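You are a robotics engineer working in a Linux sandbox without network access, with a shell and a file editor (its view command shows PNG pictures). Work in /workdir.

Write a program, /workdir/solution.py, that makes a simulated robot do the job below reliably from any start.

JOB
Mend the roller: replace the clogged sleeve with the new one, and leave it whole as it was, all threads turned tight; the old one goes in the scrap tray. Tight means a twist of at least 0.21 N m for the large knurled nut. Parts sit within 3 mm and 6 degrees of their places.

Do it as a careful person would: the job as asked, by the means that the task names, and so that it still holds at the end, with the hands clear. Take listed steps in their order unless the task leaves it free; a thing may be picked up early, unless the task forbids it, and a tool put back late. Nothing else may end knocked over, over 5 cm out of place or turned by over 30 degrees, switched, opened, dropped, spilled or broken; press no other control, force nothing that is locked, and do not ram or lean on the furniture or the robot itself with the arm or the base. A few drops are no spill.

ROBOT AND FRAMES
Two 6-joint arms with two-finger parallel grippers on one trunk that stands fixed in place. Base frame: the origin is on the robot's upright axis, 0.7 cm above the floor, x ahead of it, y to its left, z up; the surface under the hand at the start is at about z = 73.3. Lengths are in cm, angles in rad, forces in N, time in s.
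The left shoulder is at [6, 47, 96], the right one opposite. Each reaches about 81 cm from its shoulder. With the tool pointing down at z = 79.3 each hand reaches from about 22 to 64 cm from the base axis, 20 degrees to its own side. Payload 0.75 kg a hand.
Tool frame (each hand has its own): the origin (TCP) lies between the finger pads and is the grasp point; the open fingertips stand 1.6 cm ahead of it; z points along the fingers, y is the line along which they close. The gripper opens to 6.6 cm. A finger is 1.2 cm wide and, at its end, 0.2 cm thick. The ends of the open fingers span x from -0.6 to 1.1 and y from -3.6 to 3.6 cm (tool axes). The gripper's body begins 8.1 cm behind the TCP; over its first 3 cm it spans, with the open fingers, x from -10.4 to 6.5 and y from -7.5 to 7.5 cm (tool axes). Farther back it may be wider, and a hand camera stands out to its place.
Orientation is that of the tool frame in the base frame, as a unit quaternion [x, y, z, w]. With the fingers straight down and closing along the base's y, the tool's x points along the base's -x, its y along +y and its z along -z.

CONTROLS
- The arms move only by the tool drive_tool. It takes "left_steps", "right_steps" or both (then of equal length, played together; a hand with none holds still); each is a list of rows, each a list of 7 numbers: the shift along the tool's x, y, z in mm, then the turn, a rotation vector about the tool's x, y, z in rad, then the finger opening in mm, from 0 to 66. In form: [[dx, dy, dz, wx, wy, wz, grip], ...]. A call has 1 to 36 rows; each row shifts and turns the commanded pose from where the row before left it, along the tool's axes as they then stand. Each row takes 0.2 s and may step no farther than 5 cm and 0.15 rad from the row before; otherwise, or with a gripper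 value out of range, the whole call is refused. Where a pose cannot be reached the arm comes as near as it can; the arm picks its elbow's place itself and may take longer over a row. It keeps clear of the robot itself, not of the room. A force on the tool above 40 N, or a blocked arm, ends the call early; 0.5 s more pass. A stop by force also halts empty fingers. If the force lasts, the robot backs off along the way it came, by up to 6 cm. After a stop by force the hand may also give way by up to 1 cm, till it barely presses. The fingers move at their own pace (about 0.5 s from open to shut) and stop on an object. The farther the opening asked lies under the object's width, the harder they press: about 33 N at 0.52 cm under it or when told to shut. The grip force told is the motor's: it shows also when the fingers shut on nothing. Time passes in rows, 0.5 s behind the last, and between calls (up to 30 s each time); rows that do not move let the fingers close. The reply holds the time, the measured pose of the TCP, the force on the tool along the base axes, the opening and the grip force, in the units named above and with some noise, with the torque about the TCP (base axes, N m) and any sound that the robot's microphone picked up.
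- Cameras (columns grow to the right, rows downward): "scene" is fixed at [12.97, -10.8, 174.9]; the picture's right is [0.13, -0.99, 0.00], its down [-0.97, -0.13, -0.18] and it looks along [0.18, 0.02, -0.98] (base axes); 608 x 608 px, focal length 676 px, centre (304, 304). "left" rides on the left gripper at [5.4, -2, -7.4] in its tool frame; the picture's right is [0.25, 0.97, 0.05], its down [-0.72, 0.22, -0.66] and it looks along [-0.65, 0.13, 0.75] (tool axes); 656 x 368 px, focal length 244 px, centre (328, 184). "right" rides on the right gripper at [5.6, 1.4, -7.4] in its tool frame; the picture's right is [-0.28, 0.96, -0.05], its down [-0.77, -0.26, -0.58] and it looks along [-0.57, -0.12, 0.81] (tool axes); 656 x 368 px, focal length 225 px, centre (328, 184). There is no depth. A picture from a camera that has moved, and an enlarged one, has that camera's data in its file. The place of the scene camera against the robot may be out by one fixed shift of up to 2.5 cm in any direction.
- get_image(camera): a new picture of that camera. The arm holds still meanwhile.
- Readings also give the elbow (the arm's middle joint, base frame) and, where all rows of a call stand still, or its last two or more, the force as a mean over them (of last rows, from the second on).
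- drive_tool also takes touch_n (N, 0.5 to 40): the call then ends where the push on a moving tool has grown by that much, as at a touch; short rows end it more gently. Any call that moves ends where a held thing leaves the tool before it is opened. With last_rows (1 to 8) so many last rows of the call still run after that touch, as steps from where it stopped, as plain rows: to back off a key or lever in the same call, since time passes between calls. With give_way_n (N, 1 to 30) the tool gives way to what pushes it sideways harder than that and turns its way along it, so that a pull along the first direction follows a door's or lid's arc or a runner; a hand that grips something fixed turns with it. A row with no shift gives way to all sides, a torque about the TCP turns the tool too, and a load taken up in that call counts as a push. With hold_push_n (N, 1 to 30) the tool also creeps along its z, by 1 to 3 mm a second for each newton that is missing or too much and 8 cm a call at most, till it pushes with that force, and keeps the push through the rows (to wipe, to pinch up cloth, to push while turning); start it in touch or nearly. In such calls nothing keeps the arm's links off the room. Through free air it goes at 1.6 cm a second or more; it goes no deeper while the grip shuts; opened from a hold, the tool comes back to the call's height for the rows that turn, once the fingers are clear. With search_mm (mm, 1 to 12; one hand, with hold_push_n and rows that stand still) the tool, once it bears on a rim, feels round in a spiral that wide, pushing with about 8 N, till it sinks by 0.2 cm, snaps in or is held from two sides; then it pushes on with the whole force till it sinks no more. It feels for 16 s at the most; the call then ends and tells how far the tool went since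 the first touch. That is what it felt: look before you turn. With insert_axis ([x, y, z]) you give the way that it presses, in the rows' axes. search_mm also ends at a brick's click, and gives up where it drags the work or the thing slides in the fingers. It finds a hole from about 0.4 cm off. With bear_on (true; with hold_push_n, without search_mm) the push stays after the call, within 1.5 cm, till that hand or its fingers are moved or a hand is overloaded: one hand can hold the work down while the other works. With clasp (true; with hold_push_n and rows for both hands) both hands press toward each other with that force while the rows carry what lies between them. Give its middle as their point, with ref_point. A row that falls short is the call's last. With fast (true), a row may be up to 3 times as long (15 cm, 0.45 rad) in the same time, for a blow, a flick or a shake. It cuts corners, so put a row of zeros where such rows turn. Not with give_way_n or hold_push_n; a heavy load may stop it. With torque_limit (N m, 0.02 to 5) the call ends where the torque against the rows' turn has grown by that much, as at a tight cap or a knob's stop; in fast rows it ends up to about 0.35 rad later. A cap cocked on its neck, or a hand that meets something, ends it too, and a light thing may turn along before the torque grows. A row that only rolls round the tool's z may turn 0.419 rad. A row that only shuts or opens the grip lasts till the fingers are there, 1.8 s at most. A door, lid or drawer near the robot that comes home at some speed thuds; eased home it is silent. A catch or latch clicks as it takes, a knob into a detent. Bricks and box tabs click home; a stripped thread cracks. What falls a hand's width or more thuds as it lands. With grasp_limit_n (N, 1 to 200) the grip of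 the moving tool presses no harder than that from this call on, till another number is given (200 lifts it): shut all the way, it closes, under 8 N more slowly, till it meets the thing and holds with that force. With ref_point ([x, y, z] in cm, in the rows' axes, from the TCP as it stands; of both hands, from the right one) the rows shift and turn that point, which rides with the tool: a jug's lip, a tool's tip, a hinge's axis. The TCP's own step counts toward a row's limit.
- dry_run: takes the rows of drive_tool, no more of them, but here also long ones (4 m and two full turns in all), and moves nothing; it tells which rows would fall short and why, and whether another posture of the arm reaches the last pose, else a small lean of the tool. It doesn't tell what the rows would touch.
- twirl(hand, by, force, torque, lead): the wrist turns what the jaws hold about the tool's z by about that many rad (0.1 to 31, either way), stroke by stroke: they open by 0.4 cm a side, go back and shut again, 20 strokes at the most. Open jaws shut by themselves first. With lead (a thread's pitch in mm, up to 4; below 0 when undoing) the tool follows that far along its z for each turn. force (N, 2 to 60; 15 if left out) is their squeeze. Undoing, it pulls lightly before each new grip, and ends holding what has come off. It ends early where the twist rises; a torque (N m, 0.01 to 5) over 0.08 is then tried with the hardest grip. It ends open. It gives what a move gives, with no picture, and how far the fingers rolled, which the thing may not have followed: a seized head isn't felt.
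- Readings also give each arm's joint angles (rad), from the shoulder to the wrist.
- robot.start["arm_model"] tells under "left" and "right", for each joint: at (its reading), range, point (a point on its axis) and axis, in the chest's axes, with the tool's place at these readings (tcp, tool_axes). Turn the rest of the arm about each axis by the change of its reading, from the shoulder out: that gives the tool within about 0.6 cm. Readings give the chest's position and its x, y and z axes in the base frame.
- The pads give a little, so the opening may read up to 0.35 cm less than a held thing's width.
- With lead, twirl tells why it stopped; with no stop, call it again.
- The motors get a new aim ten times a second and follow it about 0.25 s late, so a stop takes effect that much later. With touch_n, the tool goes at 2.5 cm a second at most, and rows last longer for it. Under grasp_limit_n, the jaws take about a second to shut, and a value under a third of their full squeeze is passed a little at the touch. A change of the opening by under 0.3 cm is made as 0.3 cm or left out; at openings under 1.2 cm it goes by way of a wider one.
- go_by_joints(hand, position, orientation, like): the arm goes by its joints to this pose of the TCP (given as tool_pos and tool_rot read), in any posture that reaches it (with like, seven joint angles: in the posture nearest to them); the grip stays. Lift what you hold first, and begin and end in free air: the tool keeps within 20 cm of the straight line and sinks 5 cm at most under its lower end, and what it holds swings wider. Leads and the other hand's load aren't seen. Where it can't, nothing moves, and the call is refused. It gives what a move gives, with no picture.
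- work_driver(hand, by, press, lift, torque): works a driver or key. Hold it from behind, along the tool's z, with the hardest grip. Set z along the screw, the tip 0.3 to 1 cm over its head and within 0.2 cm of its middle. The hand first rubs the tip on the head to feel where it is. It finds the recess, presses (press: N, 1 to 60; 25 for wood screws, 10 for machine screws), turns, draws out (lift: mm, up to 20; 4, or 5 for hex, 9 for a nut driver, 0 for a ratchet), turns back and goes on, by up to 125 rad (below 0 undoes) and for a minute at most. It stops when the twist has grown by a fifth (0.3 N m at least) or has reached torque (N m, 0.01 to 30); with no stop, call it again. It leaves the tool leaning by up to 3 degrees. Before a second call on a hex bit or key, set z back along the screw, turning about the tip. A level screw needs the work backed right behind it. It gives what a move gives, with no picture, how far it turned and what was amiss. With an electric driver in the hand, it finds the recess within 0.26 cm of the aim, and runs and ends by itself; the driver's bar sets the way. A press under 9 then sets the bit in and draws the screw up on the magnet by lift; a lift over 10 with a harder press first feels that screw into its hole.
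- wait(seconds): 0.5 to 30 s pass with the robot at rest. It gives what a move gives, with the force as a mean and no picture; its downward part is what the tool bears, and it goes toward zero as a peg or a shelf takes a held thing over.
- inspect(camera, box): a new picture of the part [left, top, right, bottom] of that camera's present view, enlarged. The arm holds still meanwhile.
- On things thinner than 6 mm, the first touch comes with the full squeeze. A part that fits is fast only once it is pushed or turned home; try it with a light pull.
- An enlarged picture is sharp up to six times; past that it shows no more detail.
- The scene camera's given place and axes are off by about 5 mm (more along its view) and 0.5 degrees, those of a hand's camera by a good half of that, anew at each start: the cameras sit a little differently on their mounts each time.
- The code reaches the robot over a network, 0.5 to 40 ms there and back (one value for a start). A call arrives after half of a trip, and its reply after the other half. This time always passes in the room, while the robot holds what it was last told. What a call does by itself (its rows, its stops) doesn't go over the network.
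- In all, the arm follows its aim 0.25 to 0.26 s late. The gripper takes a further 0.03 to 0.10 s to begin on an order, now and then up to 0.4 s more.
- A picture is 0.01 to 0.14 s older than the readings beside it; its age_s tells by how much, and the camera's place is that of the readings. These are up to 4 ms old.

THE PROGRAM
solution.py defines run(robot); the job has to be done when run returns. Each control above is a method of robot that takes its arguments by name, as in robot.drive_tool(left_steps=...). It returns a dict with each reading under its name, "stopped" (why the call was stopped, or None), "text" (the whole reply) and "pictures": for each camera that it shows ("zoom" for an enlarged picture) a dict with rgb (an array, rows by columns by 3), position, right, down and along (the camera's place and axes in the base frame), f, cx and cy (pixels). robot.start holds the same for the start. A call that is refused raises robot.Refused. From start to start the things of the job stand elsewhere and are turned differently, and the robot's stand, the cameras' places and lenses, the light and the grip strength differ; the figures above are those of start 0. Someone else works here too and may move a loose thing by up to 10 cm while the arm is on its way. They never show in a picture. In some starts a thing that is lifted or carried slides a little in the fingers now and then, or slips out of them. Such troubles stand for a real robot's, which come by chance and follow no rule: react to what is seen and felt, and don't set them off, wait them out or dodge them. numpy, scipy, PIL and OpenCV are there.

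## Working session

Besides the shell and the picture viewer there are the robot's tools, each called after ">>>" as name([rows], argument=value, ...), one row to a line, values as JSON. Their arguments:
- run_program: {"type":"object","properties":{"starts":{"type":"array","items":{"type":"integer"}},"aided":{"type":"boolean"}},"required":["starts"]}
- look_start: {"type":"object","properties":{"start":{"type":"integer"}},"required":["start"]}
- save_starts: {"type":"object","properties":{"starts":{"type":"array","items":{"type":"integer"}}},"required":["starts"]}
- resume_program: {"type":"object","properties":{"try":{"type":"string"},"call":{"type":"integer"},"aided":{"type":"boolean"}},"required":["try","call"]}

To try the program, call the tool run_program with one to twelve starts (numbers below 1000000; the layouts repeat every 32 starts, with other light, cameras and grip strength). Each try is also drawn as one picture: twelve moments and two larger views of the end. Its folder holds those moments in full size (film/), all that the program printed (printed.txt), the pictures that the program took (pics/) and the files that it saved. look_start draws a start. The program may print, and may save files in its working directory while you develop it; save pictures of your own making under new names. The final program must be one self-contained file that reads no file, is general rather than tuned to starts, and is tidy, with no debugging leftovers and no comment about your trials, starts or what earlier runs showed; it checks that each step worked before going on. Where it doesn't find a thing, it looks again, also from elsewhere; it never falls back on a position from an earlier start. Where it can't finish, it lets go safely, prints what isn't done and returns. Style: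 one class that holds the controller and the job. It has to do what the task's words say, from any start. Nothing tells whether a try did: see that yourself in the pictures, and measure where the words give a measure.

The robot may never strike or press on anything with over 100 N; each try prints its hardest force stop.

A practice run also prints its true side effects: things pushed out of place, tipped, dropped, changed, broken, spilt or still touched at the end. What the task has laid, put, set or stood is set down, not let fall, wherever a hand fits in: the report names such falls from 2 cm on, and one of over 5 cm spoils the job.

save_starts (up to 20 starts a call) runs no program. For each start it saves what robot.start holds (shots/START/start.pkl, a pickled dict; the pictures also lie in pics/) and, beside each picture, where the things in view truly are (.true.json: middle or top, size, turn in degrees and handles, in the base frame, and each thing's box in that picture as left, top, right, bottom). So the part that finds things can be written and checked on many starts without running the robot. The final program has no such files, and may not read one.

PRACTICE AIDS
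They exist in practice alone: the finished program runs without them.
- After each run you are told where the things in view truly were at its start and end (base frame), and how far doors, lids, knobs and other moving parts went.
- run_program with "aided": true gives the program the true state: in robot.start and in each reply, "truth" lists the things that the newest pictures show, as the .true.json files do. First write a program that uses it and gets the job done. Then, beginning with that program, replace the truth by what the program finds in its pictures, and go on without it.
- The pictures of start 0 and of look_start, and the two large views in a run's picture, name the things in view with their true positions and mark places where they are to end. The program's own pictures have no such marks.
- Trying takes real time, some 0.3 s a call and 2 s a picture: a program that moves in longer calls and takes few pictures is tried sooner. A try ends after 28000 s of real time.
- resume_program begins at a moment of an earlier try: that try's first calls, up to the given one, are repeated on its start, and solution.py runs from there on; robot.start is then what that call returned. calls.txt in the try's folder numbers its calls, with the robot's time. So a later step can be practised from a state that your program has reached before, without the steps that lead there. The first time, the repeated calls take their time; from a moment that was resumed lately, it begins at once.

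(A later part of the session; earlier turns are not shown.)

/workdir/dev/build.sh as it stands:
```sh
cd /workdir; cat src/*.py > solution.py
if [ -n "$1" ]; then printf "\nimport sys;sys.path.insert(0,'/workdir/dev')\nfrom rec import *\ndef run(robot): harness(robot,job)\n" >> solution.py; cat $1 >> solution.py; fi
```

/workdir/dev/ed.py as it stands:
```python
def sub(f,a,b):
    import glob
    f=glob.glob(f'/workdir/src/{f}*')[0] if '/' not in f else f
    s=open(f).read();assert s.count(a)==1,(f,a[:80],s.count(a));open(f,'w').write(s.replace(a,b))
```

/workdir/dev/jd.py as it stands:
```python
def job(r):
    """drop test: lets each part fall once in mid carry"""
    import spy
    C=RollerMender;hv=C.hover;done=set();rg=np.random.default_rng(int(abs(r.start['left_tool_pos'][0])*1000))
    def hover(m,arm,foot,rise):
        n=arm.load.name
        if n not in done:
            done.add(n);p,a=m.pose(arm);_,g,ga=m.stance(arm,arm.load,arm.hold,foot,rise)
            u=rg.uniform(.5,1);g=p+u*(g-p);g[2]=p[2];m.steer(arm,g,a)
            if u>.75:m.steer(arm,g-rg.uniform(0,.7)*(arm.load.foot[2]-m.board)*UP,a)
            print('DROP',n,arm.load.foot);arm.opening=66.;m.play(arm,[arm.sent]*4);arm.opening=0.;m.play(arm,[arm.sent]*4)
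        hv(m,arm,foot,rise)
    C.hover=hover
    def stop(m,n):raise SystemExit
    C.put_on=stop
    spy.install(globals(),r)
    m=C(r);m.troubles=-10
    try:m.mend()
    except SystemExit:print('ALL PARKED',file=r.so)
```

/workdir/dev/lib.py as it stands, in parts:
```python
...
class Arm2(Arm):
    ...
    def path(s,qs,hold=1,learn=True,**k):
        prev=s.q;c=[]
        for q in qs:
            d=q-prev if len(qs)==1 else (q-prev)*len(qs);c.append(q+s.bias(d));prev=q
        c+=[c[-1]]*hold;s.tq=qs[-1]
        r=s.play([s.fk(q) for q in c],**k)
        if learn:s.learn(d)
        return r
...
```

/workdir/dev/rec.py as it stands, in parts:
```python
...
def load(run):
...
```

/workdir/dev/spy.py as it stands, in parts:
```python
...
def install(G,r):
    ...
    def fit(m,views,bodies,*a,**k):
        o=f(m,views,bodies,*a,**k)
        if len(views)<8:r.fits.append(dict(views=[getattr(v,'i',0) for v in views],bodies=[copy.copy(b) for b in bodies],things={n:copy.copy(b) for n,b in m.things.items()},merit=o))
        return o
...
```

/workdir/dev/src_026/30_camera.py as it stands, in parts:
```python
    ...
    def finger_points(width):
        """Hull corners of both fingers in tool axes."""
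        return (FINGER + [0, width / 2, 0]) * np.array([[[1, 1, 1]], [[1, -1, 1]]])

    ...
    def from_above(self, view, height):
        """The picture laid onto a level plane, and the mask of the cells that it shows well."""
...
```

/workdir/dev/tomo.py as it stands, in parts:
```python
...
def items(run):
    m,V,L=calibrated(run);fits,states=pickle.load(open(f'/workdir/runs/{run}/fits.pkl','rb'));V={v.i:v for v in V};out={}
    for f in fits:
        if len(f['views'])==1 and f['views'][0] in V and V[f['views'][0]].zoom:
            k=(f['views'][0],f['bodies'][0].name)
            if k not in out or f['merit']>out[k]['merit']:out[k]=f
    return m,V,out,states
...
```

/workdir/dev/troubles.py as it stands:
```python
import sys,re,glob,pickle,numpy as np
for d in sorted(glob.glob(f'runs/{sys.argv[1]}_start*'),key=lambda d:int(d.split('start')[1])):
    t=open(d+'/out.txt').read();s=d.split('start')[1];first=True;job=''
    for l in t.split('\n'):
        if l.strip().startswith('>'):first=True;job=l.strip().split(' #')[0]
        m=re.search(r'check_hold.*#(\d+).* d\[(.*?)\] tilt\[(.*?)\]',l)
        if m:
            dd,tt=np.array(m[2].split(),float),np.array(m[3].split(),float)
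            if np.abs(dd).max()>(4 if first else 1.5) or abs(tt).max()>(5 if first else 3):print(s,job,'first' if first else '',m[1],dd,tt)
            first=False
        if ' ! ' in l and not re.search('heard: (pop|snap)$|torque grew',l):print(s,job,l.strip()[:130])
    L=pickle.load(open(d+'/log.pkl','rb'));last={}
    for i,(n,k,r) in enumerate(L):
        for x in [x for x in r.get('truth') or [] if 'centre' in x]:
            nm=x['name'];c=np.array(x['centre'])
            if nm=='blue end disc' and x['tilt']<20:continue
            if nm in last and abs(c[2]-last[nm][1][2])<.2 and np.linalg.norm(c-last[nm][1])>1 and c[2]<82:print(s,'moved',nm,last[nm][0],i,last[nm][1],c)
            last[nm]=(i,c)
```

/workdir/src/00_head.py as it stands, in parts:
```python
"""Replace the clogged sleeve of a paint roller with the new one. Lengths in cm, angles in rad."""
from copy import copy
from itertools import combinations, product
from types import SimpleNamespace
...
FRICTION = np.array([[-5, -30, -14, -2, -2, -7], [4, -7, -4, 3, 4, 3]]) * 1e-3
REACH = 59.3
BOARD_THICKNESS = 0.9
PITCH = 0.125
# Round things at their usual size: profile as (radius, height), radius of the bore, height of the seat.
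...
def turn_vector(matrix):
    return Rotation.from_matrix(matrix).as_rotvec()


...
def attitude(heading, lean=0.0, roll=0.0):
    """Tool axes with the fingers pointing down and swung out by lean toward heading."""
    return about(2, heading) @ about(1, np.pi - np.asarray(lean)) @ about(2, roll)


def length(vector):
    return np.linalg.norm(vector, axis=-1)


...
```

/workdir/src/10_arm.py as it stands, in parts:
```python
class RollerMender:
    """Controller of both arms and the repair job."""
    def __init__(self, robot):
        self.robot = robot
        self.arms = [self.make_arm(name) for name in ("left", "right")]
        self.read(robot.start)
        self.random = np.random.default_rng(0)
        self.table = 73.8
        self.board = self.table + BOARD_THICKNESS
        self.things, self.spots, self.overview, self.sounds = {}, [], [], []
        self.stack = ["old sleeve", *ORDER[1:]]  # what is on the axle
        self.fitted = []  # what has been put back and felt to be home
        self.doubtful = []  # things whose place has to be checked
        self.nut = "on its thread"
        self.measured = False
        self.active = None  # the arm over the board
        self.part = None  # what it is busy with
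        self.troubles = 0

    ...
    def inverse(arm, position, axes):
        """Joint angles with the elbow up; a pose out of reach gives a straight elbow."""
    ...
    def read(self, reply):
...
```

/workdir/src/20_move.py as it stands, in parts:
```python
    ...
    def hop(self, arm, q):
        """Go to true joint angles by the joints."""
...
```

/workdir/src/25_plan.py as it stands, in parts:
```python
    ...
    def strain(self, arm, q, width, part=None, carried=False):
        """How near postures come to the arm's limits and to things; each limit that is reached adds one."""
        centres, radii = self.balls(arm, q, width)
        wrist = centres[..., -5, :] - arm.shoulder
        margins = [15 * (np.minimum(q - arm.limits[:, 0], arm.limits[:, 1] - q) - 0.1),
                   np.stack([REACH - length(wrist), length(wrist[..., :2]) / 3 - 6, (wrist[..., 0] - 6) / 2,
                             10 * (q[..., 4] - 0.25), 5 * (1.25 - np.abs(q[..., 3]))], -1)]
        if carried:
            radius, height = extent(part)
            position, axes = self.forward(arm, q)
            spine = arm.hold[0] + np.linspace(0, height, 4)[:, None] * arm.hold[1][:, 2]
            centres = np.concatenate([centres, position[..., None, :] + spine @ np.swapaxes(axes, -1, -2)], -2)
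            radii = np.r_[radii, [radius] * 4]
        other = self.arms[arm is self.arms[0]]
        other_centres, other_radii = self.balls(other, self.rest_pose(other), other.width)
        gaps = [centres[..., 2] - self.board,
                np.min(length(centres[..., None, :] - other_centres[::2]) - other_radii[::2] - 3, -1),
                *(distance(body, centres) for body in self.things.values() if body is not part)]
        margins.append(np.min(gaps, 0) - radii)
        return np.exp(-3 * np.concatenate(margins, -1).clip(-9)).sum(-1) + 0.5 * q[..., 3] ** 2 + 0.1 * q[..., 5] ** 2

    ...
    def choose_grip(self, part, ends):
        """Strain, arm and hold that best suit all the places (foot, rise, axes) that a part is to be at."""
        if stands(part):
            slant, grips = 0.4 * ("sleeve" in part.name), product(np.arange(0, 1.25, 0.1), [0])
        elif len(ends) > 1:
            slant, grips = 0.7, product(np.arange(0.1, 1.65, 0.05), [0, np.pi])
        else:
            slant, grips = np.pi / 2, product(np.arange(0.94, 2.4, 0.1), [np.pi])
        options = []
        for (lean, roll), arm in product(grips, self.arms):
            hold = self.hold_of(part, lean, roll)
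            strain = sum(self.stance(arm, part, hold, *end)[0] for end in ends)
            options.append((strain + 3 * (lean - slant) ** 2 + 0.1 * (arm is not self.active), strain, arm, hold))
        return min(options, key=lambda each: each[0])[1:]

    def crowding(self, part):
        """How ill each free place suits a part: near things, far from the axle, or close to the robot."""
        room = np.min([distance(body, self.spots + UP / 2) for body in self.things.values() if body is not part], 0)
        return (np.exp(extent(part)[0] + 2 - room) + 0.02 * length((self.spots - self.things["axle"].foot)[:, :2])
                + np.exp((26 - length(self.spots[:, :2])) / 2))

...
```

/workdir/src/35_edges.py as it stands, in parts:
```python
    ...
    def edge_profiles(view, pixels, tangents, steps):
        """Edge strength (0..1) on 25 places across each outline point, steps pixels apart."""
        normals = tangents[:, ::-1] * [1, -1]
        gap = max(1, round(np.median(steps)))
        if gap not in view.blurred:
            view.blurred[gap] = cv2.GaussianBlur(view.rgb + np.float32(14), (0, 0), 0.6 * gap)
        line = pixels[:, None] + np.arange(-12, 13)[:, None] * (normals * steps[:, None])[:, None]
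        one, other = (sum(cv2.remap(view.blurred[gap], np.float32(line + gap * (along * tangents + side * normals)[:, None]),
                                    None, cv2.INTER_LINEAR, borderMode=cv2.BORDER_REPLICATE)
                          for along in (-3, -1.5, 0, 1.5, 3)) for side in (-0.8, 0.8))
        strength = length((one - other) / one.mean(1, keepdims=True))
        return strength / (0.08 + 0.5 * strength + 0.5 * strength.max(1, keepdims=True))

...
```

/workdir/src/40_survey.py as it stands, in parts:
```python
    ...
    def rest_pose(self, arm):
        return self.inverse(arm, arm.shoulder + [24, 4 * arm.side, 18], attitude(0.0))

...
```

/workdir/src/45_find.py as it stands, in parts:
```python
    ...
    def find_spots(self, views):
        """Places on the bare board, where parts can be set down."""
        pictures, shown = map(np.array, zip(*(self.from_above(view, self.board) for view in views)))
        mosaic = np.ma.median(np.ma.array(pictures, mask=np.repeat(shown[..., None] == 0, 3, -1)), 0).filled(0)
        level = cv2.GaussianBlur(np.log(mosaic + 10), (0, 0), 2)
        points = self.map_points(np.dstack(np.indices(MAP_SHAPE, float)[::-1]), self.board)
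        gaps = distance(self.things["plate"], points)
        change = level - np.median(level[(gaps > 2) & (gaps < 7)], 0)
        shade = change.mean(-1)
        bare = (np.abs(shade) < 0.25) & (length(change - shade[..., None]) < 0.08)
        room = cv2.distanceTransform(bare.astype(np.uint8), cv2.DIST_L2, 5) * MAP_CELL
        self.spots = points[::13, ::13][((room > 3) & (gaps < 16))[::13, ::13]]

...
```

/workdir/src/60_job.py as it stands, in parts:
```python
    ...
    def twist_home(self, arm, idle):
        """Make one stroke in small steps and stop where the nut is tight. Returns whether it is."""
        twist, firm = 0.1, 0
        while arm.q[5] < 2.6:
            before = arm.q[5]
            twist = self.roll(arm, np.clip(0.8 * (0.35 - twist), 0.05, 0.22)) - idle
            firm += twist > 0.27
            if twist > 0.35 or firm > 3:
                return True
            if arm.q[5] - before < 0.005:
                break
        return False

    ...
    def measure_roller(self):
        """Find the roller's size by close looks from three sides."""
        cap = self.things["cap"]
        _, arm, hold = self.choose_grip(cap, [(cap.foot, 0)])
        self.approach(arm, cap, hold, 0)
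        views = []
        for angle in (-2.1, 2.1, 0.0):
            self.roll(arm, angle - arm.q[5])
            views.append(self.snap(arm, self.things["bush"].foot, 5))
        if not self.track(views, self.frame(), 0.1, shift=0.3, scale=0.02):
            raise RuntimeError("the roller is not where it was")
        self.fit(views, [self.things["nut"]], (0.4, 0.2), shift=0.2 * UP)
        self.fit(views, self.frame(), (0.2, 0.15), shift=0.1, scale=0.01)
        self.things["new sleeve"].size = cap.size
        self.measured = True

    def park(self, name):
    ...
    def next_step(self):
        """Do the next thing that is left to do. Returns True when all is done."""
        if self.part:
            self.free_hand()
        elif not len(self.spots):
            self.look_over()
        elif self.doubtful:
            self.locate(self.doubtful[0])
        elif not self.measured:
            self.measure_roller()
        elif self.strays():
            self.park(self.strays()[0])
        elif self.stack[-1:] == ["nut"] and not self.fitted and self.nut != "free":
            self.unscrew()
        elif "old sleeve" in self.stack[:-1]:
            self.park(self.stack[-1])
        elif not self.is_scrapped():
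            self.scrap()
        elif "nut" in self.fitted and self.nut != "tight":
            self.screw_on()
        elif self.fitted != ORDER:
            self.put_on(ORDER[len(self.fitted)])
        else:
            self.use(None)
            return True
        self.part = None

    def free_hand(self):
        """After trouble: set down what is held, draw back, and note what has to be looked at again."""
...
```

```bash
cd /workdir; for s in 0 6 11; do tail -n1 runs/028_start$s/out.txt; done; sed -n '/#523\|new sleeve is not/,+22p' runs/028_start6/out.txt | head -24 | cut -c1-170; echo ...; grep -B9 -A32 -m1 "RAISED the fingers" runs/028_start6/out.txt | cut -c1-200; echo =====; grep -B6 -A22 -m1 "RAISED the bush" runs/028_start11/out.txt | cut -c1-200;  grep -B10 -A14 -m1 "RAISED the left" runs/028_start11/out.txt | cut -c1-220
```

```text
real 1719 s cpu 64 rss 423
real 2346 s cpu 132 rss 459
real 1500 s cpu 104 rss 415
put_on RAISED the new sleeve is not where it was
Trouble: the new sleeve is not where it was.
>free_hand  #524 t671.8
>locate axle #527 t676.4
 accept 0.28 (axle lower disc plate) 0.12 =True #546+0 d[ 0.5 -0.4 -0. ] s1.022
>locate tray #546 t696.2
 accept 0.58 (tray) 0.15 =True #565+0 d[ 0.2  0.2 -0.2] s0.928
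>locate new sleeve #565 t714.9
 >is_on_axle new sleeve #565 t714.9
 >recognise new sleeve [ 41.28 -12.46  74.85] #565 t714.9
  accept 0.07 (new sleeve) 0.17 =False #581+0 d[  7.7 -66.5  37.5] s1.022
 >search new sleeve #581 t733.9
  >recognise new sleeve [ 42.15 -12.    74.85] #661 t814.2
   accept 0.06 (new sleeve) 0.17 =False #677+0 d[ 1.9 50.5 42. ] s1.022
  >recognise new sleeve [ 43.2  -22.95  74.85] #677 t836.1
   accept 0.40 (new sleeve) 0.17 =True #692+0 d[ 10.9 -95.   -1.7] s1.022
>put_on new sleeve #692 t849.4
 choose_grip new sleeve (([ 42.37 -21.96  74.62] 4.00) ([36.14  3.72 79.67] 17.04)) =(0.15 right ([3.25 0.   7.47])) #692+0 
 choose_grip new sleeve (([ 42.37 -21.96  74.62] 4.00) ([36.14  3.72 79.67] 17.04)) =(0.15 right ([3.25 0.   7.47])) #692+0 
 accept 0.28 (new sleeve) 0.18 =True #698+0 d[-0.6 -0.5 -0.3] s1.022
 settle right [ 41.05 -22.97  86.67] 0.15 = #698+1 e[-0.  -0.9 -0.2] F[-2. -2.  3.] w6.60
 accept 0.31 (new sleeve) 0.18 =True #701+0 d[0.2 0.1 0.2] s1.022
 settle right [ 42.39 -21.95  83.37] = #701+1 e[-0.2 -0.1  0.4] F[-7. -7.  2.] w6.60
...
 choose_grip cap (([23.58 21.06 74.7 ] 4.00) ([35.83  3.89 94.53] 2.12)) =(0.50 left ([0.35 0.   1.87])) #1084+0 
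 choose_grip cap (([23.58 21.06 74.7 ] 4.00) ([35.83  3.89 94.53] 2.12)) =(0.50 left ([0.35 0.   1.87])) #1084+0 
 accept 0.55 (cap) 0.18 =True #1090+0 d[ 0.4 -0.2 -0.3] s1.022
      ! 1091 1350.8 left hand out of reach, approached as far as the arm can: row 1 (row 1: the arm would meet the robot's body; short by 0.4 cm and 0.0 rad)
 settle left [23.8  20.74 78.32] 0.15 = #1090+5 e[ 0.9 -0.4 -0. ] F[-1.  0.  3.] w6.60
 accept 0.46 (cap) 0.18 =True #1097+0 d[ 0.1 -0.4 -0.2] s1.022
      ! 1097 1356.0 left hand out of reach, approached as far as the arm can: row 1 (row 1: the arm would meet the robot's body; short by 1.2 cm and 0.0 rad)
 settle left [23.81 20.7  77.12] = #1097+12 e[ 1.  -1.8  9.3] F[-2.  7.  2.] w3.40
 press left [23.81 20.7  76.52] 5 =1.96 #1109+3 e[-0.1 -1.9 19.6] F[-1.  2. -4.] w3.40
 shut_fingers RAISED the fingers missed the cap
put_on RAISED the fingers missed the cap
Trouble: the fingers missed the cap.
>free_hand  #1114 t1370.6
>locate axle #1118 t1375.8
 accept 0.26 (axle lower disc plate) 0.12 =True #1133+0 d[ 0.6 -2.2  0.6] s1.022
>locate tray #1133 t1390.9
 accept 0.63 (tray) 0.15 =True #1151+0 d[ 0.2 -0.1 -0.6] s0.928
>locate cap #1151 t1408.6
 >is_on_axle cap #1151 t1408.6
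 >recognise cap [23.64 21.   74.85] #1151 t1408.6
  accept 0.51 (cap) 0.17 =True #1171+0 d[-1.2  1.7 14.7] s1.022
>park cap #1171 t1429.5
 choose_grip cap (([23.52 21.18 76.12] 4.00) ([37.35 -6.3  74.85] 4.50)) =(3401809736.45 right ([1.32 0.   0.87])) #1171+0 
 >lay_ready cap #1171 t1429.5
  choose_grip cap (([23.52 21.18 76.12] 4.00)) =(3.35 left ([-0.35 -0.    0.22])) #1171+0 
 lay_ready RAISED it found no way there; nothing moved
Traceback (most recent call last):
  File "/workdir/dev/spy.py", line 19, in g
    try:o=f(m,*a,**k)
          ~^^^^^^^^^^
  File "solution.py", line 1258, in lay_ready
    arm = self.pick_up(part)
  File "solution.py", line 1057, in pick_up
    position, axes = self.grip(arm, part, hold, rise)
                     ~~~~~~~~~^^^^^^^^^^^^^^^^^^^^^^^
  File "solution.py", line 1009, in grip
    relative = self.approach(arm, part, hold, rise)
  File "solution.py", line 1002, in approach
    self.travel(arm, self.inverse(arm, position - self.stand_off(part) * axes[:, 2], axes))
    ~~~~~~~~~~~^^^^^^^^^^^^^^^^^^^^^^^^^^^^^^^^^^^^^^^^^^^^^^^^^^^^^^^^^^^^^^^^^^^^^^^^^^^^
  File "solution.py", line 475, in travel
    self.hop(arm, stop)
=====
 settle left [36.05  1.34 94.99] 0.15 = #287+1 e[-0.4  0.8 -0.7] F[ 1. -1.  4.] w6.58
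 accept 0.35 (axle lower disc plate) 0.13 =True #290+0 d[ 0.2  0.  -0.1] s1.049
 settle left [36.15  1.21 94.02] = #290+4 e[-1.2 -0.1 -0.1] F[-6. 10. -1.] w3.87
 press left [36.15  1.21 93.42] 5 =-0.11 #294+3 e[-0.8 -0.4 -1.1] F[  8. -13.   5.] w3.87
 shut_fingers left bush = #297+2 w2.05 34N
 press left [36.15  1.21 94.62] 15 =-0.03 #299+4 e[-0.3 -0.6  0.3] F[ 1. -1. -4.] w2.05
 press RAISED the bush slipped out of the fingers
park RAISED the bush slipped out of the fingers
Trouble: the bush slipped out of the fingers.
>free_hand  #305 t418.5
>locate axle #309 t423.6
 accept 0.24 (axle lower disc plate) 0.12 =True #330+0 d[-0.4  0.4 -0.8] s1.049
>locate tray #330 t445.4
 accept 0.49 (tray) 0.15 =True #350+0 d[ 1.1 -0.2  0.6] s0.991
>locate bush #350 t465.6
 >is_on_axle bush #350 t465.6
  accept 0.38 (bush) 0.17 =True #361+0 d[  0.7  -0.7 -28.4] s1.049
>park bush #361 t475.6
 choose_grip bush (([36.07  1.34 91.49] 5.92)) =(0.40 left ([0.42 0.   1.83])) #361+0 
 accept 0.29 (axle lower disc plate) 0.13 =True #367+0 d[ 0.5 -0.4  0.8] s1.049
 settle left [36.16  1.24 95.  ] 0.15 = #367+2 e[ 0.6 -0.3 -1. ] F[ 6. -8.  2.] w6.56
 accept 0.32 (axle lower disc plate) 0.13 =True #371+0 d[-1.   1.1  0. ] s1.049
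 settle left [36.14  1.21 94.04] = #371+2 e[-0.3  0.7  0.3] F[ 2. -4.  1.] w3.85
 press left [36.14  1.21 93.44] 5 =0.02 #373+2 e[-0.3 -0.4  0.2] F[  7. -12.   3.] w3.85
 shut_fingers left bush = #375+2 w2.05 33N
 press left [36.14  1.21 94.64] 15 =-0.13 #377+6 e[-0.  -0.3  1.3] F[  8. -13.  -2.] w2.05
 press left [36.14  1.21 99.36] 12.50 =0.01 #383+9 e[ 0.1 -0.6 -0.1] F[ 3. -5. -3.] w2.05
  accept 0.48 (bush) 0.15 =True #394+0 d[ 0.4 -0.7 -0.1] s1.049
 check_hold left = #392+2 d[-0.7  0.2  0.1] tilt[-0.   0.6 -0. ]
 settle left [36.13  1.44 99.68] 0.06 = #652+6 e[-0.4  0.7 -1.4] F[-7.  9. -6.] w4.38
 press left [36.13  1.44 91.65] 7.50 0.40 =0.62 #658+33 e[ 0.3 -1.1  6.2] F[  6. -11.  16.] w4.36
 accept 0.21 (axle lower disc plate) 0.13 =True #697+0 d[ 0.4 -1.   0.6] s1.049
>put_on bush #697 t793.0
 choose_grip bush (([23.67 14.99 74.65] 4.00) ([36.11  1.47 91.5 ] 5.92)) =(1.23 left ([0.42 0.   1.83])) #697+0 
 choose_grip bush (([23.67 14.99 74.65] 4.00) ([36.11  1.47 91.5 ] 5.92)) =(1.23 left ([0.42 0.   1.83])) #697+0 
 accept 0.40 (bush) 0.18 =True #703+0 d[-0.2 -0.3  0.1] s1.049
      ! 703 800.7 left hand out of reach, approached as far as the arm can: row 1 (row 1: the arm would meet the robot's body; short by 0.5 cm and 0.0 rad)
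      ! 704 801.6 left hand out of reach, approached as far as the arm can: row 2 (row 2: the arm would meet the robot's body; short by 0.7 cm and 0.0 rad)
      ! 707 804.8 left hand out of reach, approached as far as the arm can: row 2 (row 2: the arm would meet the robot's body; short by 0.9 cm and 0.017 rad)
 settle RAISED the left hand is held up
put_on RAISED the left hand is held up
Trouble: the left hand is held up.
>free_hand  #715 t813.7
>locate axle #718 t817.5
 accept 0.22 (axle lower disc plate) 0.12 =True #739+0 d[-0.8  0.7  0.3] s1.049
>locate tray #739 t839.3
 accept 0.50 (tray) 0.15 =True #758+0 d[-0.1  0.1  0. ] s0.991
>locate bush #758 t858.6
 >is_on_axle bush #758 t858.6
 >recognise bush [23.65 14.96 75.03] #758 t858.6
  accept 0.37 (bush) 0.17 =True #771+0 d[ 0.1  1.5 -1.2] s1.049
>put_on bush #771 t871.1
 choose_grip bush (([23.66 15.11 74.54] 4.00) ([36.02  1.54 91.53] 5.92)) =(1.55 left ([0.42 0.   1.83])) #771+0 
 choose_grip bush (([23.66 15.11 74.54] 4.00) ([36.02  1.54 91.53] 5.92)) =(1.55 left ([0.42 0.   1.83])) #771+0 
```

View /workdir/runs/028_start6/film.png

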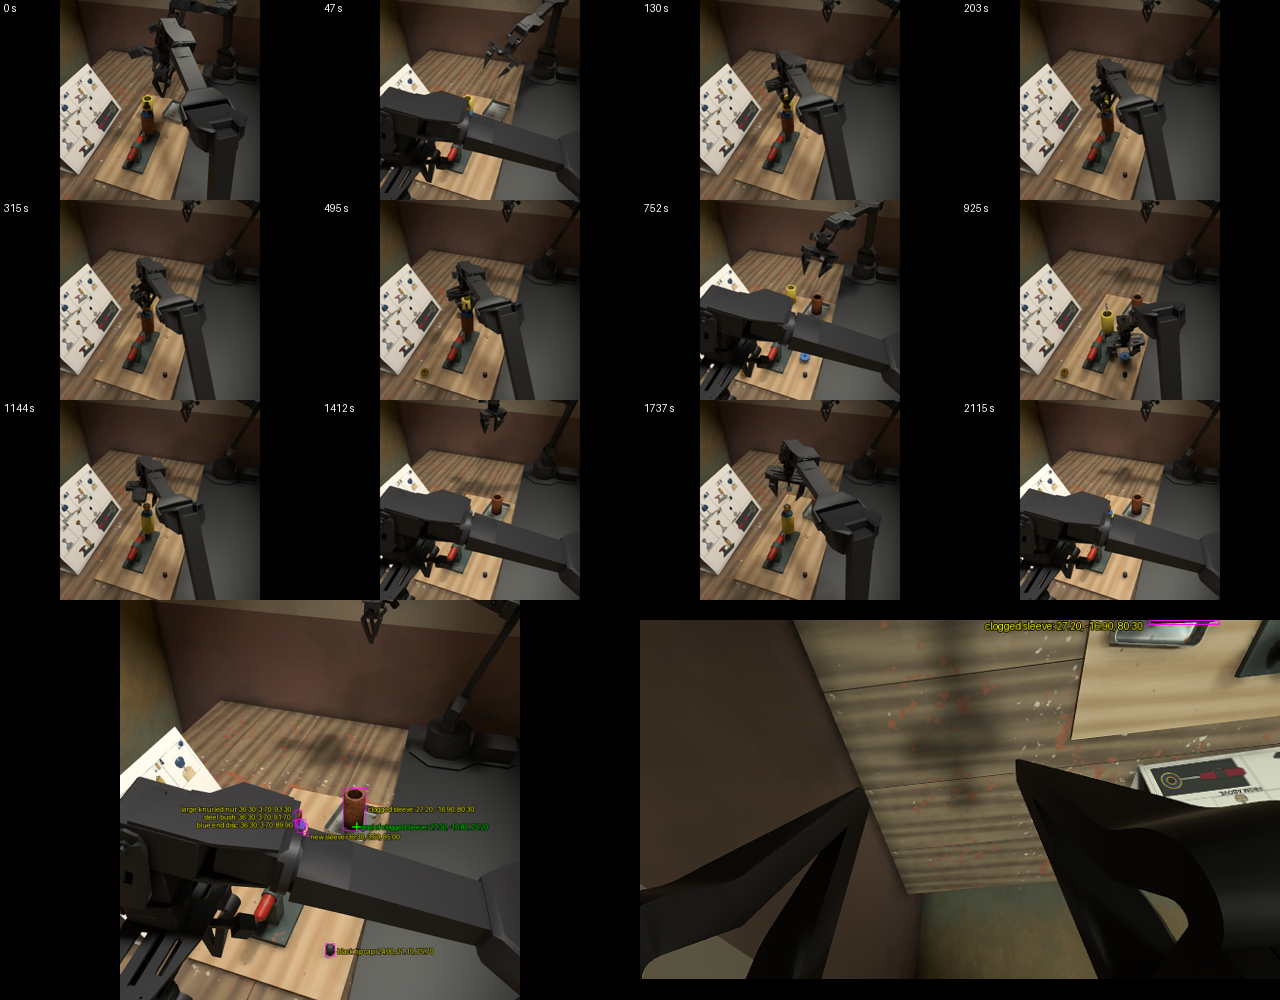

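```bash
cd /workdir && grep -h "dry_run" -r dev/*.py | head -5; grep -h -o "hand out of reach.*" runs/0[12]*/out.txt | sed 's/[0-9.]\+/N/g' | sort | uniq -c | sort -rn | head; python3 dev/troubles.py 028 | grep -v "out of reach" | cut -c1-150
```

```text
      8 hand out of reach, approached as far as the arm can: row N (row N: the arm would meet the robot's body; short by N cm and N rad)
      6 hand out of reach, approached as far as the arm can: row N (row N: joint N at its end (N is at the shoulder); short by N cm and N rad)
      1 hand out of reach, approached as far as the arm can: row N (row N: the arm can't take that pose from this posture; short by N cm and N rad)"]
0 >park cap  95 [0.3 0.  1.8] [-0.1  0.  -0.1]
5 >put_on new sleeve  525 [ 2.1 -0.   5.8] [-0.  -1.1  0. ]
6 moved new sleeve 520 521 [ 41.8 -12.5  79.9] [ 42.6 -19.1  79.9]
6 moved new sleeve 521 522 [ 42.6 -19.1  79.9] [ 42.9 -21.9  79.9]
```

```bash
cd /workdir && cat > dev/jp.py <<'E'
def job(r):
    m=RollerMender(r);P=lambda *a:print(*a,file=r.so)
    for a in m.arms:m.hop(a,m.rest_pose(a))
    arm=m.arms[0];m.hop(arm,m.inverse(arm,np.array([30,18,106.]),attitude(-.8)))
    def ok(p,ax,w=34,show=False):
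        p0,a0=arm.sent
        d=r._r.dry_run(left_steps=[np.r_[10*(p-p0)@a0,turn_vector(a0.T@ax),w].tolist()])
        if show:P({k:v for k,v in d.items() if k!='truth'})
        return "body" not in d['text']
    ok(np.array([20,20,76.]),attitude(-.8),show=True);ok(np.array([30,20,76.]),attitude(-.8),show=True)
    def tips(p,ax,w):return (p+m.finger_points(w/10).reshape(-1,3)@ax.T)
    def edge(lo,hi,ax,w):
        for _ in range(7):
            mid=(lo+hi)/2
            if ok(mid,ax,w):hi=mid
            else:lo=mid
        return hi
    for y in(-10,0,10,20,28):
        for w in (34,):
            P('y',y,'w',w,[edge(np.array([12.,y,z]),np.array([32.,y,z]),attitude(0.),w)[0].round(1) for z in(75,76,77,78,79,80)],'z over deck',edge(np.array([17.,y,72]),np.array([17.,y,90]),attitude(0.),w)[2].round(1))
    for h,l,w in((-1.57,0,34),(-1.57,0,66),(-1.57,0,10),(-1,0,34),(-1,0,66),(-1,.4,34),(-1,.8,34),(0,.8,34)):
        P(h,l,w,[edge(np.array([12.,10,z]),np.array([36.,10,z]),attitude(h,l),w)[0].round(1) for z in(76,77,78)])
E
sh dev/build.sh dev/jp.py
```

```text
(no output)
```

>>> run_program(starts=[6,8], aided=true)

```text
start 6: the program ran to its end; ended at 14 s after 418 calls; force stops 0; side effects: none; picture: runs/029_start6/film.png
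truly, at the start (base frame, cm): blue end disc middle [36.4, 3.9, 80.0], turned -93.0 degrees; new sleeve middle [41.8, -12.4, 79.9], turned 100.0 degrees; blue end disc middle [36.4, 3.9, 90.0], turned -93.0 degrees; steel bush middle [36.4, 3.9, 91.7], turned -93.0 degrees; large knurled nut middle [36.4, 3.9, 93.3], turned -93.0 degrees; black tip cap middle [36.4, 3.9, 95.7], turned -93.0 degrees; clogged sleeve middle [36.4, 3.9, 85.0], turned -93.0 degrees; scrap top [27.2, -16.8, 75.2], turned 78.0 degrees; paint roller frame middle [36.8, 11.8, 85.2], turned -93.0 degrees; scrap tray middle [27.2, -16.8, 76.0], turned 78.0 degrees; roller job board middle [33.8, 1.5, 74.3], turned -93.0 degrees
truly, at the end (base frame, cm): blue end disc middle [36.4, 3.9, 80.0], turned -93.0 degrees; new sleeve middle [41.8, -12.4, 79.9], turned 100.0 degrees; blue end disc middle [36.4, 3.9, 90.0], turned -93.0 degrees; steel bush middle [36.4, 3.9, 91.7], turned -93.0 degrees; large knurled nut middle [36.4, 3.9, 93.3], turned -93.0 degrees; black tip cap middle [36.4, 3.9, 95.7], turned -93.0 degrees; clogged sleeve middle [36.4, 3.9, 85.0], turned -93.0 degrees; scrap top [27.2, -16.8, 75.2], turned 78.0 degrees; paint roller frame middle [36.8, 11.8, 85.2], turned -93.0 degrees; roller job board middle [33.8, 1.5, 74.3], turned -93.0 degrees; roller leaflet middle [67.1, 8.3, 87.2], turned -91.0 degrees
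{'stopped': None, 'text': "left hand would fall short: row 1 (row 1: the arm would meet the robot's body; short by 7.0 cm and 0.0 rad; no clear posture reaches the last pose from here)", 'left hand would fall short': "row 1 (row 1: the arm would meet the robot's body; short by 7.0 cm and 0.0 rad; no clear posture reaches the last pose from here)", 'pictures': {}}
{'stopped': None, 'text': 'every row is in reach', 'every row is in reach': '', 'pictures': {}}
y -10 w 34 [np.float64(24.2), np.float64(23.7), np.float64(20.6), np.float64(20.6), np.float64(20.4), np.float64(19.8)] z over deck 85.4
y 0 w 34 [np.float64(24.3), np.float64(23.6), np.float64(20.6), np.float64(20.6), np.float64(20.4), np.float64(19.7)] z over deck 85.4
y 10 w 34 [np.float64(24.2), np.float64(23.6), np.float64(20.6), np.float64(20.6), np.float64(20.3), np.float64(19.8)] z over deck 85.4
y 20 w 34 [np.float64(24.2), np.float64(23.6), np.float64(20.6), np.float64(20.6), np.float64(20.6), np.float64(19.8)] z over deck 85.4
y 28 w 34 [np.float64(24.2), np.float64(23.6), np.float64(20.6), np.float64(20.6), np.float64(20.3), np.float64(19.7)] z over deck 85.4
-1.57 0 34 [np.float64(25.1), np.float64(23.8), np.float64(23.8)]
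-1.57 0 66 [np.float64(25.1), np.float64(23.8), np.float64(23.8)]
-1.57 0 10 [np.float64(25.1), np.float64(23.8), np.float64(23.8)]
-1 0 34 [np.float64(24.8), np.float64(24.2), np.float64(24.2)]
-1 0 66 [np.float64(24.8), np.float64(24.2), np.float64(24.2)]
-1 0.4 34 [np.float64(26.6), np.float64(26.4), np.float64(25.3)]
-1 0.8 34 [np.float64(18.9), np.float64(19.9), np.float64(19.7)]
0 0.8 34 [np.float64(31.1), np.float64(28.3), np.float64(28.3)]

start 8: the program ran to its end; ended at 7 s after 418 calls; force stops 0; side effects: none; picture: runs/029_start8/film.png
truly, at the start (base frame, cm): new sleeve middle [43.4, -23.2, 80.7], turned -2.0 degrees; blue end disc middle [37.2, 1.3, 90.6], turned -88.0 degrees; steel bush middle [37.2, 1.3, 92.4], turned -88.0 degrees; large knurled nut middle [37.2, 1.3, 94.2], turned -105.0 degrees; black tip cap middle [37.2, 1.3, 96.3], turned -88.0 degrees; clogged sleeve middle [37.2, 1.3, 85.7], turned -88.0 degrees; scrap top [30.0, -14.7, 76.0], turned 165.0 degrees; paint roller frame middle [36.9, 9.2, 86.0], turned -88.0 degrees; scrap tray middle [30.0, -14.7, 76.8], turned 165.0 degrees; roller job board middle [32.1, -2.0, 75.2], turned -93.0 degrees
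truly, at the end (base frame, cm): new sleeve middle [43.4, -23.2, 80.7], turned -2.0 degrees; blue end disc middle [37.2, 1.3, 90.6], turned -88.0 degrees; steel bush middle [37.2, 1.3, 92.4], turned -88.0 degrees; large knurled nut middle [37.2, 1.3, 94.2], turned -105.0 degrees; black tip cap middle [37.2, 1.3, 96.3], turned -88.0 degrees; clogged sleeve middle [37.2, 1.3, 85.7], turned -88.0 degrees; scrap top [30.0, -14.7, 76.0], turned 165.0 degrees; paint roller frame middle [36.9, 9.2, 86.0], turned -88.0 degrees; roller job board middle [32.1, -2.0, 75.2], turned -93.0 degrees; scrap tray middle [30.0, -14.7, 76.8], turned 165.0 degrees
{'stopped': None, 'text': "left hand would fall short: row 1 (row 1: the arm would meet the robot's body; short by 6.8 cm and 0.0 rad; no clear posture reaches the last pose from here)", 'left hand would fall short': "row 1 (row 1: the arm would meet the robot's body; short by 6.8 cm and 0.0 rad; no clear posture reaches the last pose from here)", 'pictures': {}}
{'stopped': None, 'text': 'every row is in reach', 'every row is in reach': '', 'pictures': {}}
y -10 w 34 [np.float64(24.3), np.float64(23.6), np.float64(20.6), np.float64(20.6), np.float64(20.4), np.float64(19.7)] z over deck 85.4
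y 0 w 34 [np.float64(24.3), np.float64(23.6), np.float64(20.6), np.float64(20.6), np.float64(20.4), np.float64(19.7)] z over deck 85.2
y 10 w 34 [np.float64(24.2), np.float64(23.6), np.float64(20.6), np.float64(20.6), np.float64(20.3), np.float64(19.7)] z over deck 85.2
y 20 w 34 [np.float64(24.2), np.float64(23.6), np.float64(20.6), np.float64(20.6), np.float64(20.4), np.float64(19.7)] z over deck 85.2
y 28 w 34 [np.float64(24.3), np.float64(23.6), np.float64(20.6), np.float64(20.6), np.float64(20.3), np.float64(19.7)] z over deck 85.2
-1.57 0 34 [np.float64(25.1), np.float64(23.8), np.float64(23.8)]
-1.57 0 66 [np.float64(25.1), np.float64(23.8), np.float64(23.8)]
-1.57 0 10 [np.float64(25.1), np.float64(23.8), np.float64(23.8)]
-1 0 34 [np.float64(24.8), np.float64(24.4), np.float64(24.2)]
-1 0 66 [np.float64(24.8), np.float64(24.4), np.float64(24.2)]
-1 0.4 34 [np.float64(26.6), np.float64(26.4), np.float64(25.3)]
-1 0.8 34 [np.float64(19.5), np.float64(19.9), np.float64(19.9)]
0 0.8 34 [np.float64(31.1), np.float64(28.3), np.float64(28.3)]
```

```bash
cd /workdir && grep -H "at its end\|can't take" runs/02[5-8]*/out.txt | cut -c1-200 | head -5; export OMP_NUM_THREADS=1 OPENBLAS_NUM_THREADS=1; python3 - <<'E'
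import pickle,numpy as np,glob
np.set_printoptions(precision=2,suppress=True)
for s in (0,1,2,4,5,6,7,8,10,11):
    F,S=pickle.load(open(f'runs/028_start{s}/fits.pkl','rb'));K=sorted(S)
    first=next(k for k in K if S[k]['load']=='cap');last=next(k for k in K if S[k]['load']=='old sleeve')
    b=S[first]['board'];print(s,'plate %.2f'%(S[first]['things']['plate'].foot[2]-b),np.array([S[last]['things'][n].foot[2]-b for n in('cap','nut','bush','disc','new sleeve','tray')]))
E
python3 - <<'E'
import re,glob
for d in sorted(glob.glob('/workdir/runs/028_start*')):
    t=open(d+'/out.txt').read()
    o=[]
    for part in re.split(r'\n(?=>)',t):
        if part.startswith('>put_on'):
            o.append(part.split()[1]+' '+','.join(re.findall(r'press .*\] (?:7\.50 0\.\d0|15) =(\S+)',part)))
        if part.startswith('>screw_on'):
            w=part.split('>twist_home')[-1];o.append('idle '+w.split()[1]+' '+' '.join(re.findall(r'  roll \w+ \S+ =(\S+)',w)[-5:]))
    print(d[-8:],' | '.join(o))
E
```

```text
runs/025_start4/out.txt:      ! 79 122.8 right hand out of reach, approached as far as the arm can: row 19 (row 19: joint 6 at its end (1 is at the shoulder); short by 0.2 cm and 0.052 rad)
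runs/026_start4/out.txt:      ! 63 106.8 right hand out of reach, approached as far as the arm can: row 19 (row 19: joint 6 at its end (1 is at the shoulder); short by 0.2 cm and 0.052 rad)
runs/026_start5/out.txt:      ! 63 107.3 left hand out of reach, approached as far as the arm can: row 20 (row 20: joint 6 at its end (1 is at the shoulder); short by 0.1 cm and 0.105 rad)
runs/026_start6/out.txt:      ! 60 100.4 left hand out of reach, approached as far as the arm can: row 4 (row 4: joint 6 at its end (1 is at the shoulder); short by 0.0 cm and 0.14 rad)
runs/026_start9/out.txt:      ! 60 98.9 right hand out of reach, approached as far as the arm can: row 5 (row 5: joint 6 at its end (1 is at the shoulder); short by 0.1 cm and 0.14 rad)
0 plate -0.34 [-0.53 -0.38 -0.5  -0.29 -0.22 -0.42]
1 plate -0.46 [-0.47 -0.43 -0.49 -0.46 -0.14 -0.76]
2 plate -0.49 [-0.76 -0.6  -0.57 -0.45 -0.13 -0.69]
4 plate -0.18 [-0.21 -0.23 -0.32 -0.18 -0.04 -0.32]
5 plate -0.30 [-0.45 -0.29 -0.51 -0.32 -0.1  -0.56]
6 plate -0.22 [-0.15 -0.22 -0.28 -0.16 -0.06  0.06]
7 plate -0.18 [-0.21 -0.37 -0.27 -0.28 -0.37 -0.55]
8 plate -0.25 [-0.15 -0.17 -0.2  -0.22 -0.08 -0.26]
10 plate -0.07 [-0.31 -0.23 -0.27 -0.18 -0.15 -0.51]
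11 plate -0.28 [-0.31 -0.29 -0.38 -0.25 -0.16 -0.39]
8_start0 new 0.55 | disc 0.54 | bush 1.18,1.18 | nut 3.72,1.29 | idle 0.11 0.19 0.28 0.40 0.42 0.51 | cap 0.71
8_start1 new 0.58 | disc 0.63 | bush 0.47 | nut 1.05 | idle 0.11 0.14 0.18 0.37 0.45 0.50 | cap 0.63
_start10 new 1.52,0.27 | disc 7.65,7.63,7.65,0.45 | bush 1.17,0.50 | nut 1.19 | idle 0.12 0.14 0.18 0.26 0.38 0.49 | cap 0.53
_start11 new 0.34 | disc 0.62 | bush  | bush  | bush  | bush  | bush  | bush  | bush  | bush  | bush  | bush  | bush 
8_start2 new 0.58 | disc 7.08,3.26,0.49 | bush 0.42 | nut 1.15 | idle 0.13 0.66 | cap 0.39
8_start4 new 0.50 | disc 7.08,7.06,0.57 | bush 0.53 | nut 1.30 | idle 0.12 0.17 0.16 0.24 0.44 0.49 | cap 0.66
8_start5 new 0.43 | disc 7.38,7.34,0.46 | bush 1.13,0.48 | nut 1.48 | idle 0.11 0.30 0.48 | cap 1.49,1.50,0.67
8_start6 new  | new 0.54 | disc 0.61 | bush 5.11,0.46 | nut 1.37 | idle 0.13 0.19 0.30 0.44 0.46 0.55 | cap 
8_start7 new 0.58 | disc 7.27,0.60 | bush 0.50 | nut 1.14 | idle 0.13 0.23 0.22 0.43 0.48 0.53 | cap 0.62
8_start8 new 0.52 | disc 0.74 | bush 0.51 | nut 3.83,1.26 | idle 0.14 0.17 0.28 0.39 0.45 0.51 | cap 0.69
```

```bash
cd /workdir && python3 - <<'E'
import sys;sys.path.insert(0,'dev')
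from ed import sub
sub('00_',"REACH = 59.3\n","REACH = 59.3\nDECK_EDGE = np.array([18.5, 84.3])  # x and z up to which the robot keeps its hands off its own base\n")
sub('00_',"from copy import copy\n","from collections import Counter\nfrom copy import copy\n")
sub('25_',"""        gaps = [centres[..., 2] - self.board,
""","""        beyond = centres[..., ::2] - DECK_EDGE
        gaps = [centres[..., 2] - self.board, length(beyond.clip(0)) + beyond.max(-1).clip(None, 0),
""")
sub('25_',"np.exp((26 - length(self.spots[:, :2])) / 2))","np.exp(26 - self.spots[:, 0]))")
sub('25_',"""            options.append((strain + 3 * (lean - slant) ** 2 + 0.1 * (arm is not self.active), strain, arm, hold))
""","""            change = 2 * max(self.setbacks[part.name] - 1, 0) * self.random.uniform()  # vary a grip that keeps failing
            options.append((strain + 3 * (lean - slant) ** 2 + 0.1 * (arm is not self.active) + change, strain, arm, hold))
""")
sub('10_',"        self.troubles = 0","        self.troubles, self.setbacks = 0, Counter()")
sub('60_',"""        self.part = None
        if self.stack[-1:] == [part.name]""","""        self.part = None
        self.setbacks[part.name] += 1
        if self.stack[-1:] == [part.name]""")
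sub('60_',"twist, firm = 0.1, 0","twist, firm = 0.26, 0")
sub('60_',"""        self.measured = True
""","""        self.board = self.spots[:, 2] = self.things["plate"].foot[2]
        self.measured = True
""")
sub('35_',"view.blurred[gap] = cv2.GaussianBlur(view.rgb + np.float32(14), (0, 0), 0.6 * gap)","view.blurred = {gap: cv2.GaussianBlur(view.rgb + np.float32(14), (0, 0), 0.6 * gap)}")
sub('45_',"""        pictures, shown = map(np.array, zip(*(self.from_above(view, self.board) for view in views)))
        mosaic = np.ma.median(np.ma.array(pictures, mask=np.repeat(shown[..., None] == 0, 3, -1)), 0).filled(0)
        level = cv2.GaussianBlur(np.log(mosaic + 10), (0, 0), 2)
""","""        pictures, shown = map(np.array, zip(*(self.from_above(view, self.board) for view in views)))
        pictures[shown == 0] = 255
        median = np.take_along_axis(np.sort(pictures, 0), shown.sum(0, int)[None, ..., None] // 2, 0)[0]
        level = cv2.GaussianBlur(np.log(median + 10.0), (0, 0), 2)
""")
sub('dev/spy.py',"        if len(views)<8:r.fits","        if len(views)<3 or len(a[0])>1 and len(views)<8:r.fits")
E
sh dev/build.sh dev/jd.py
```

```text
(no output)
```

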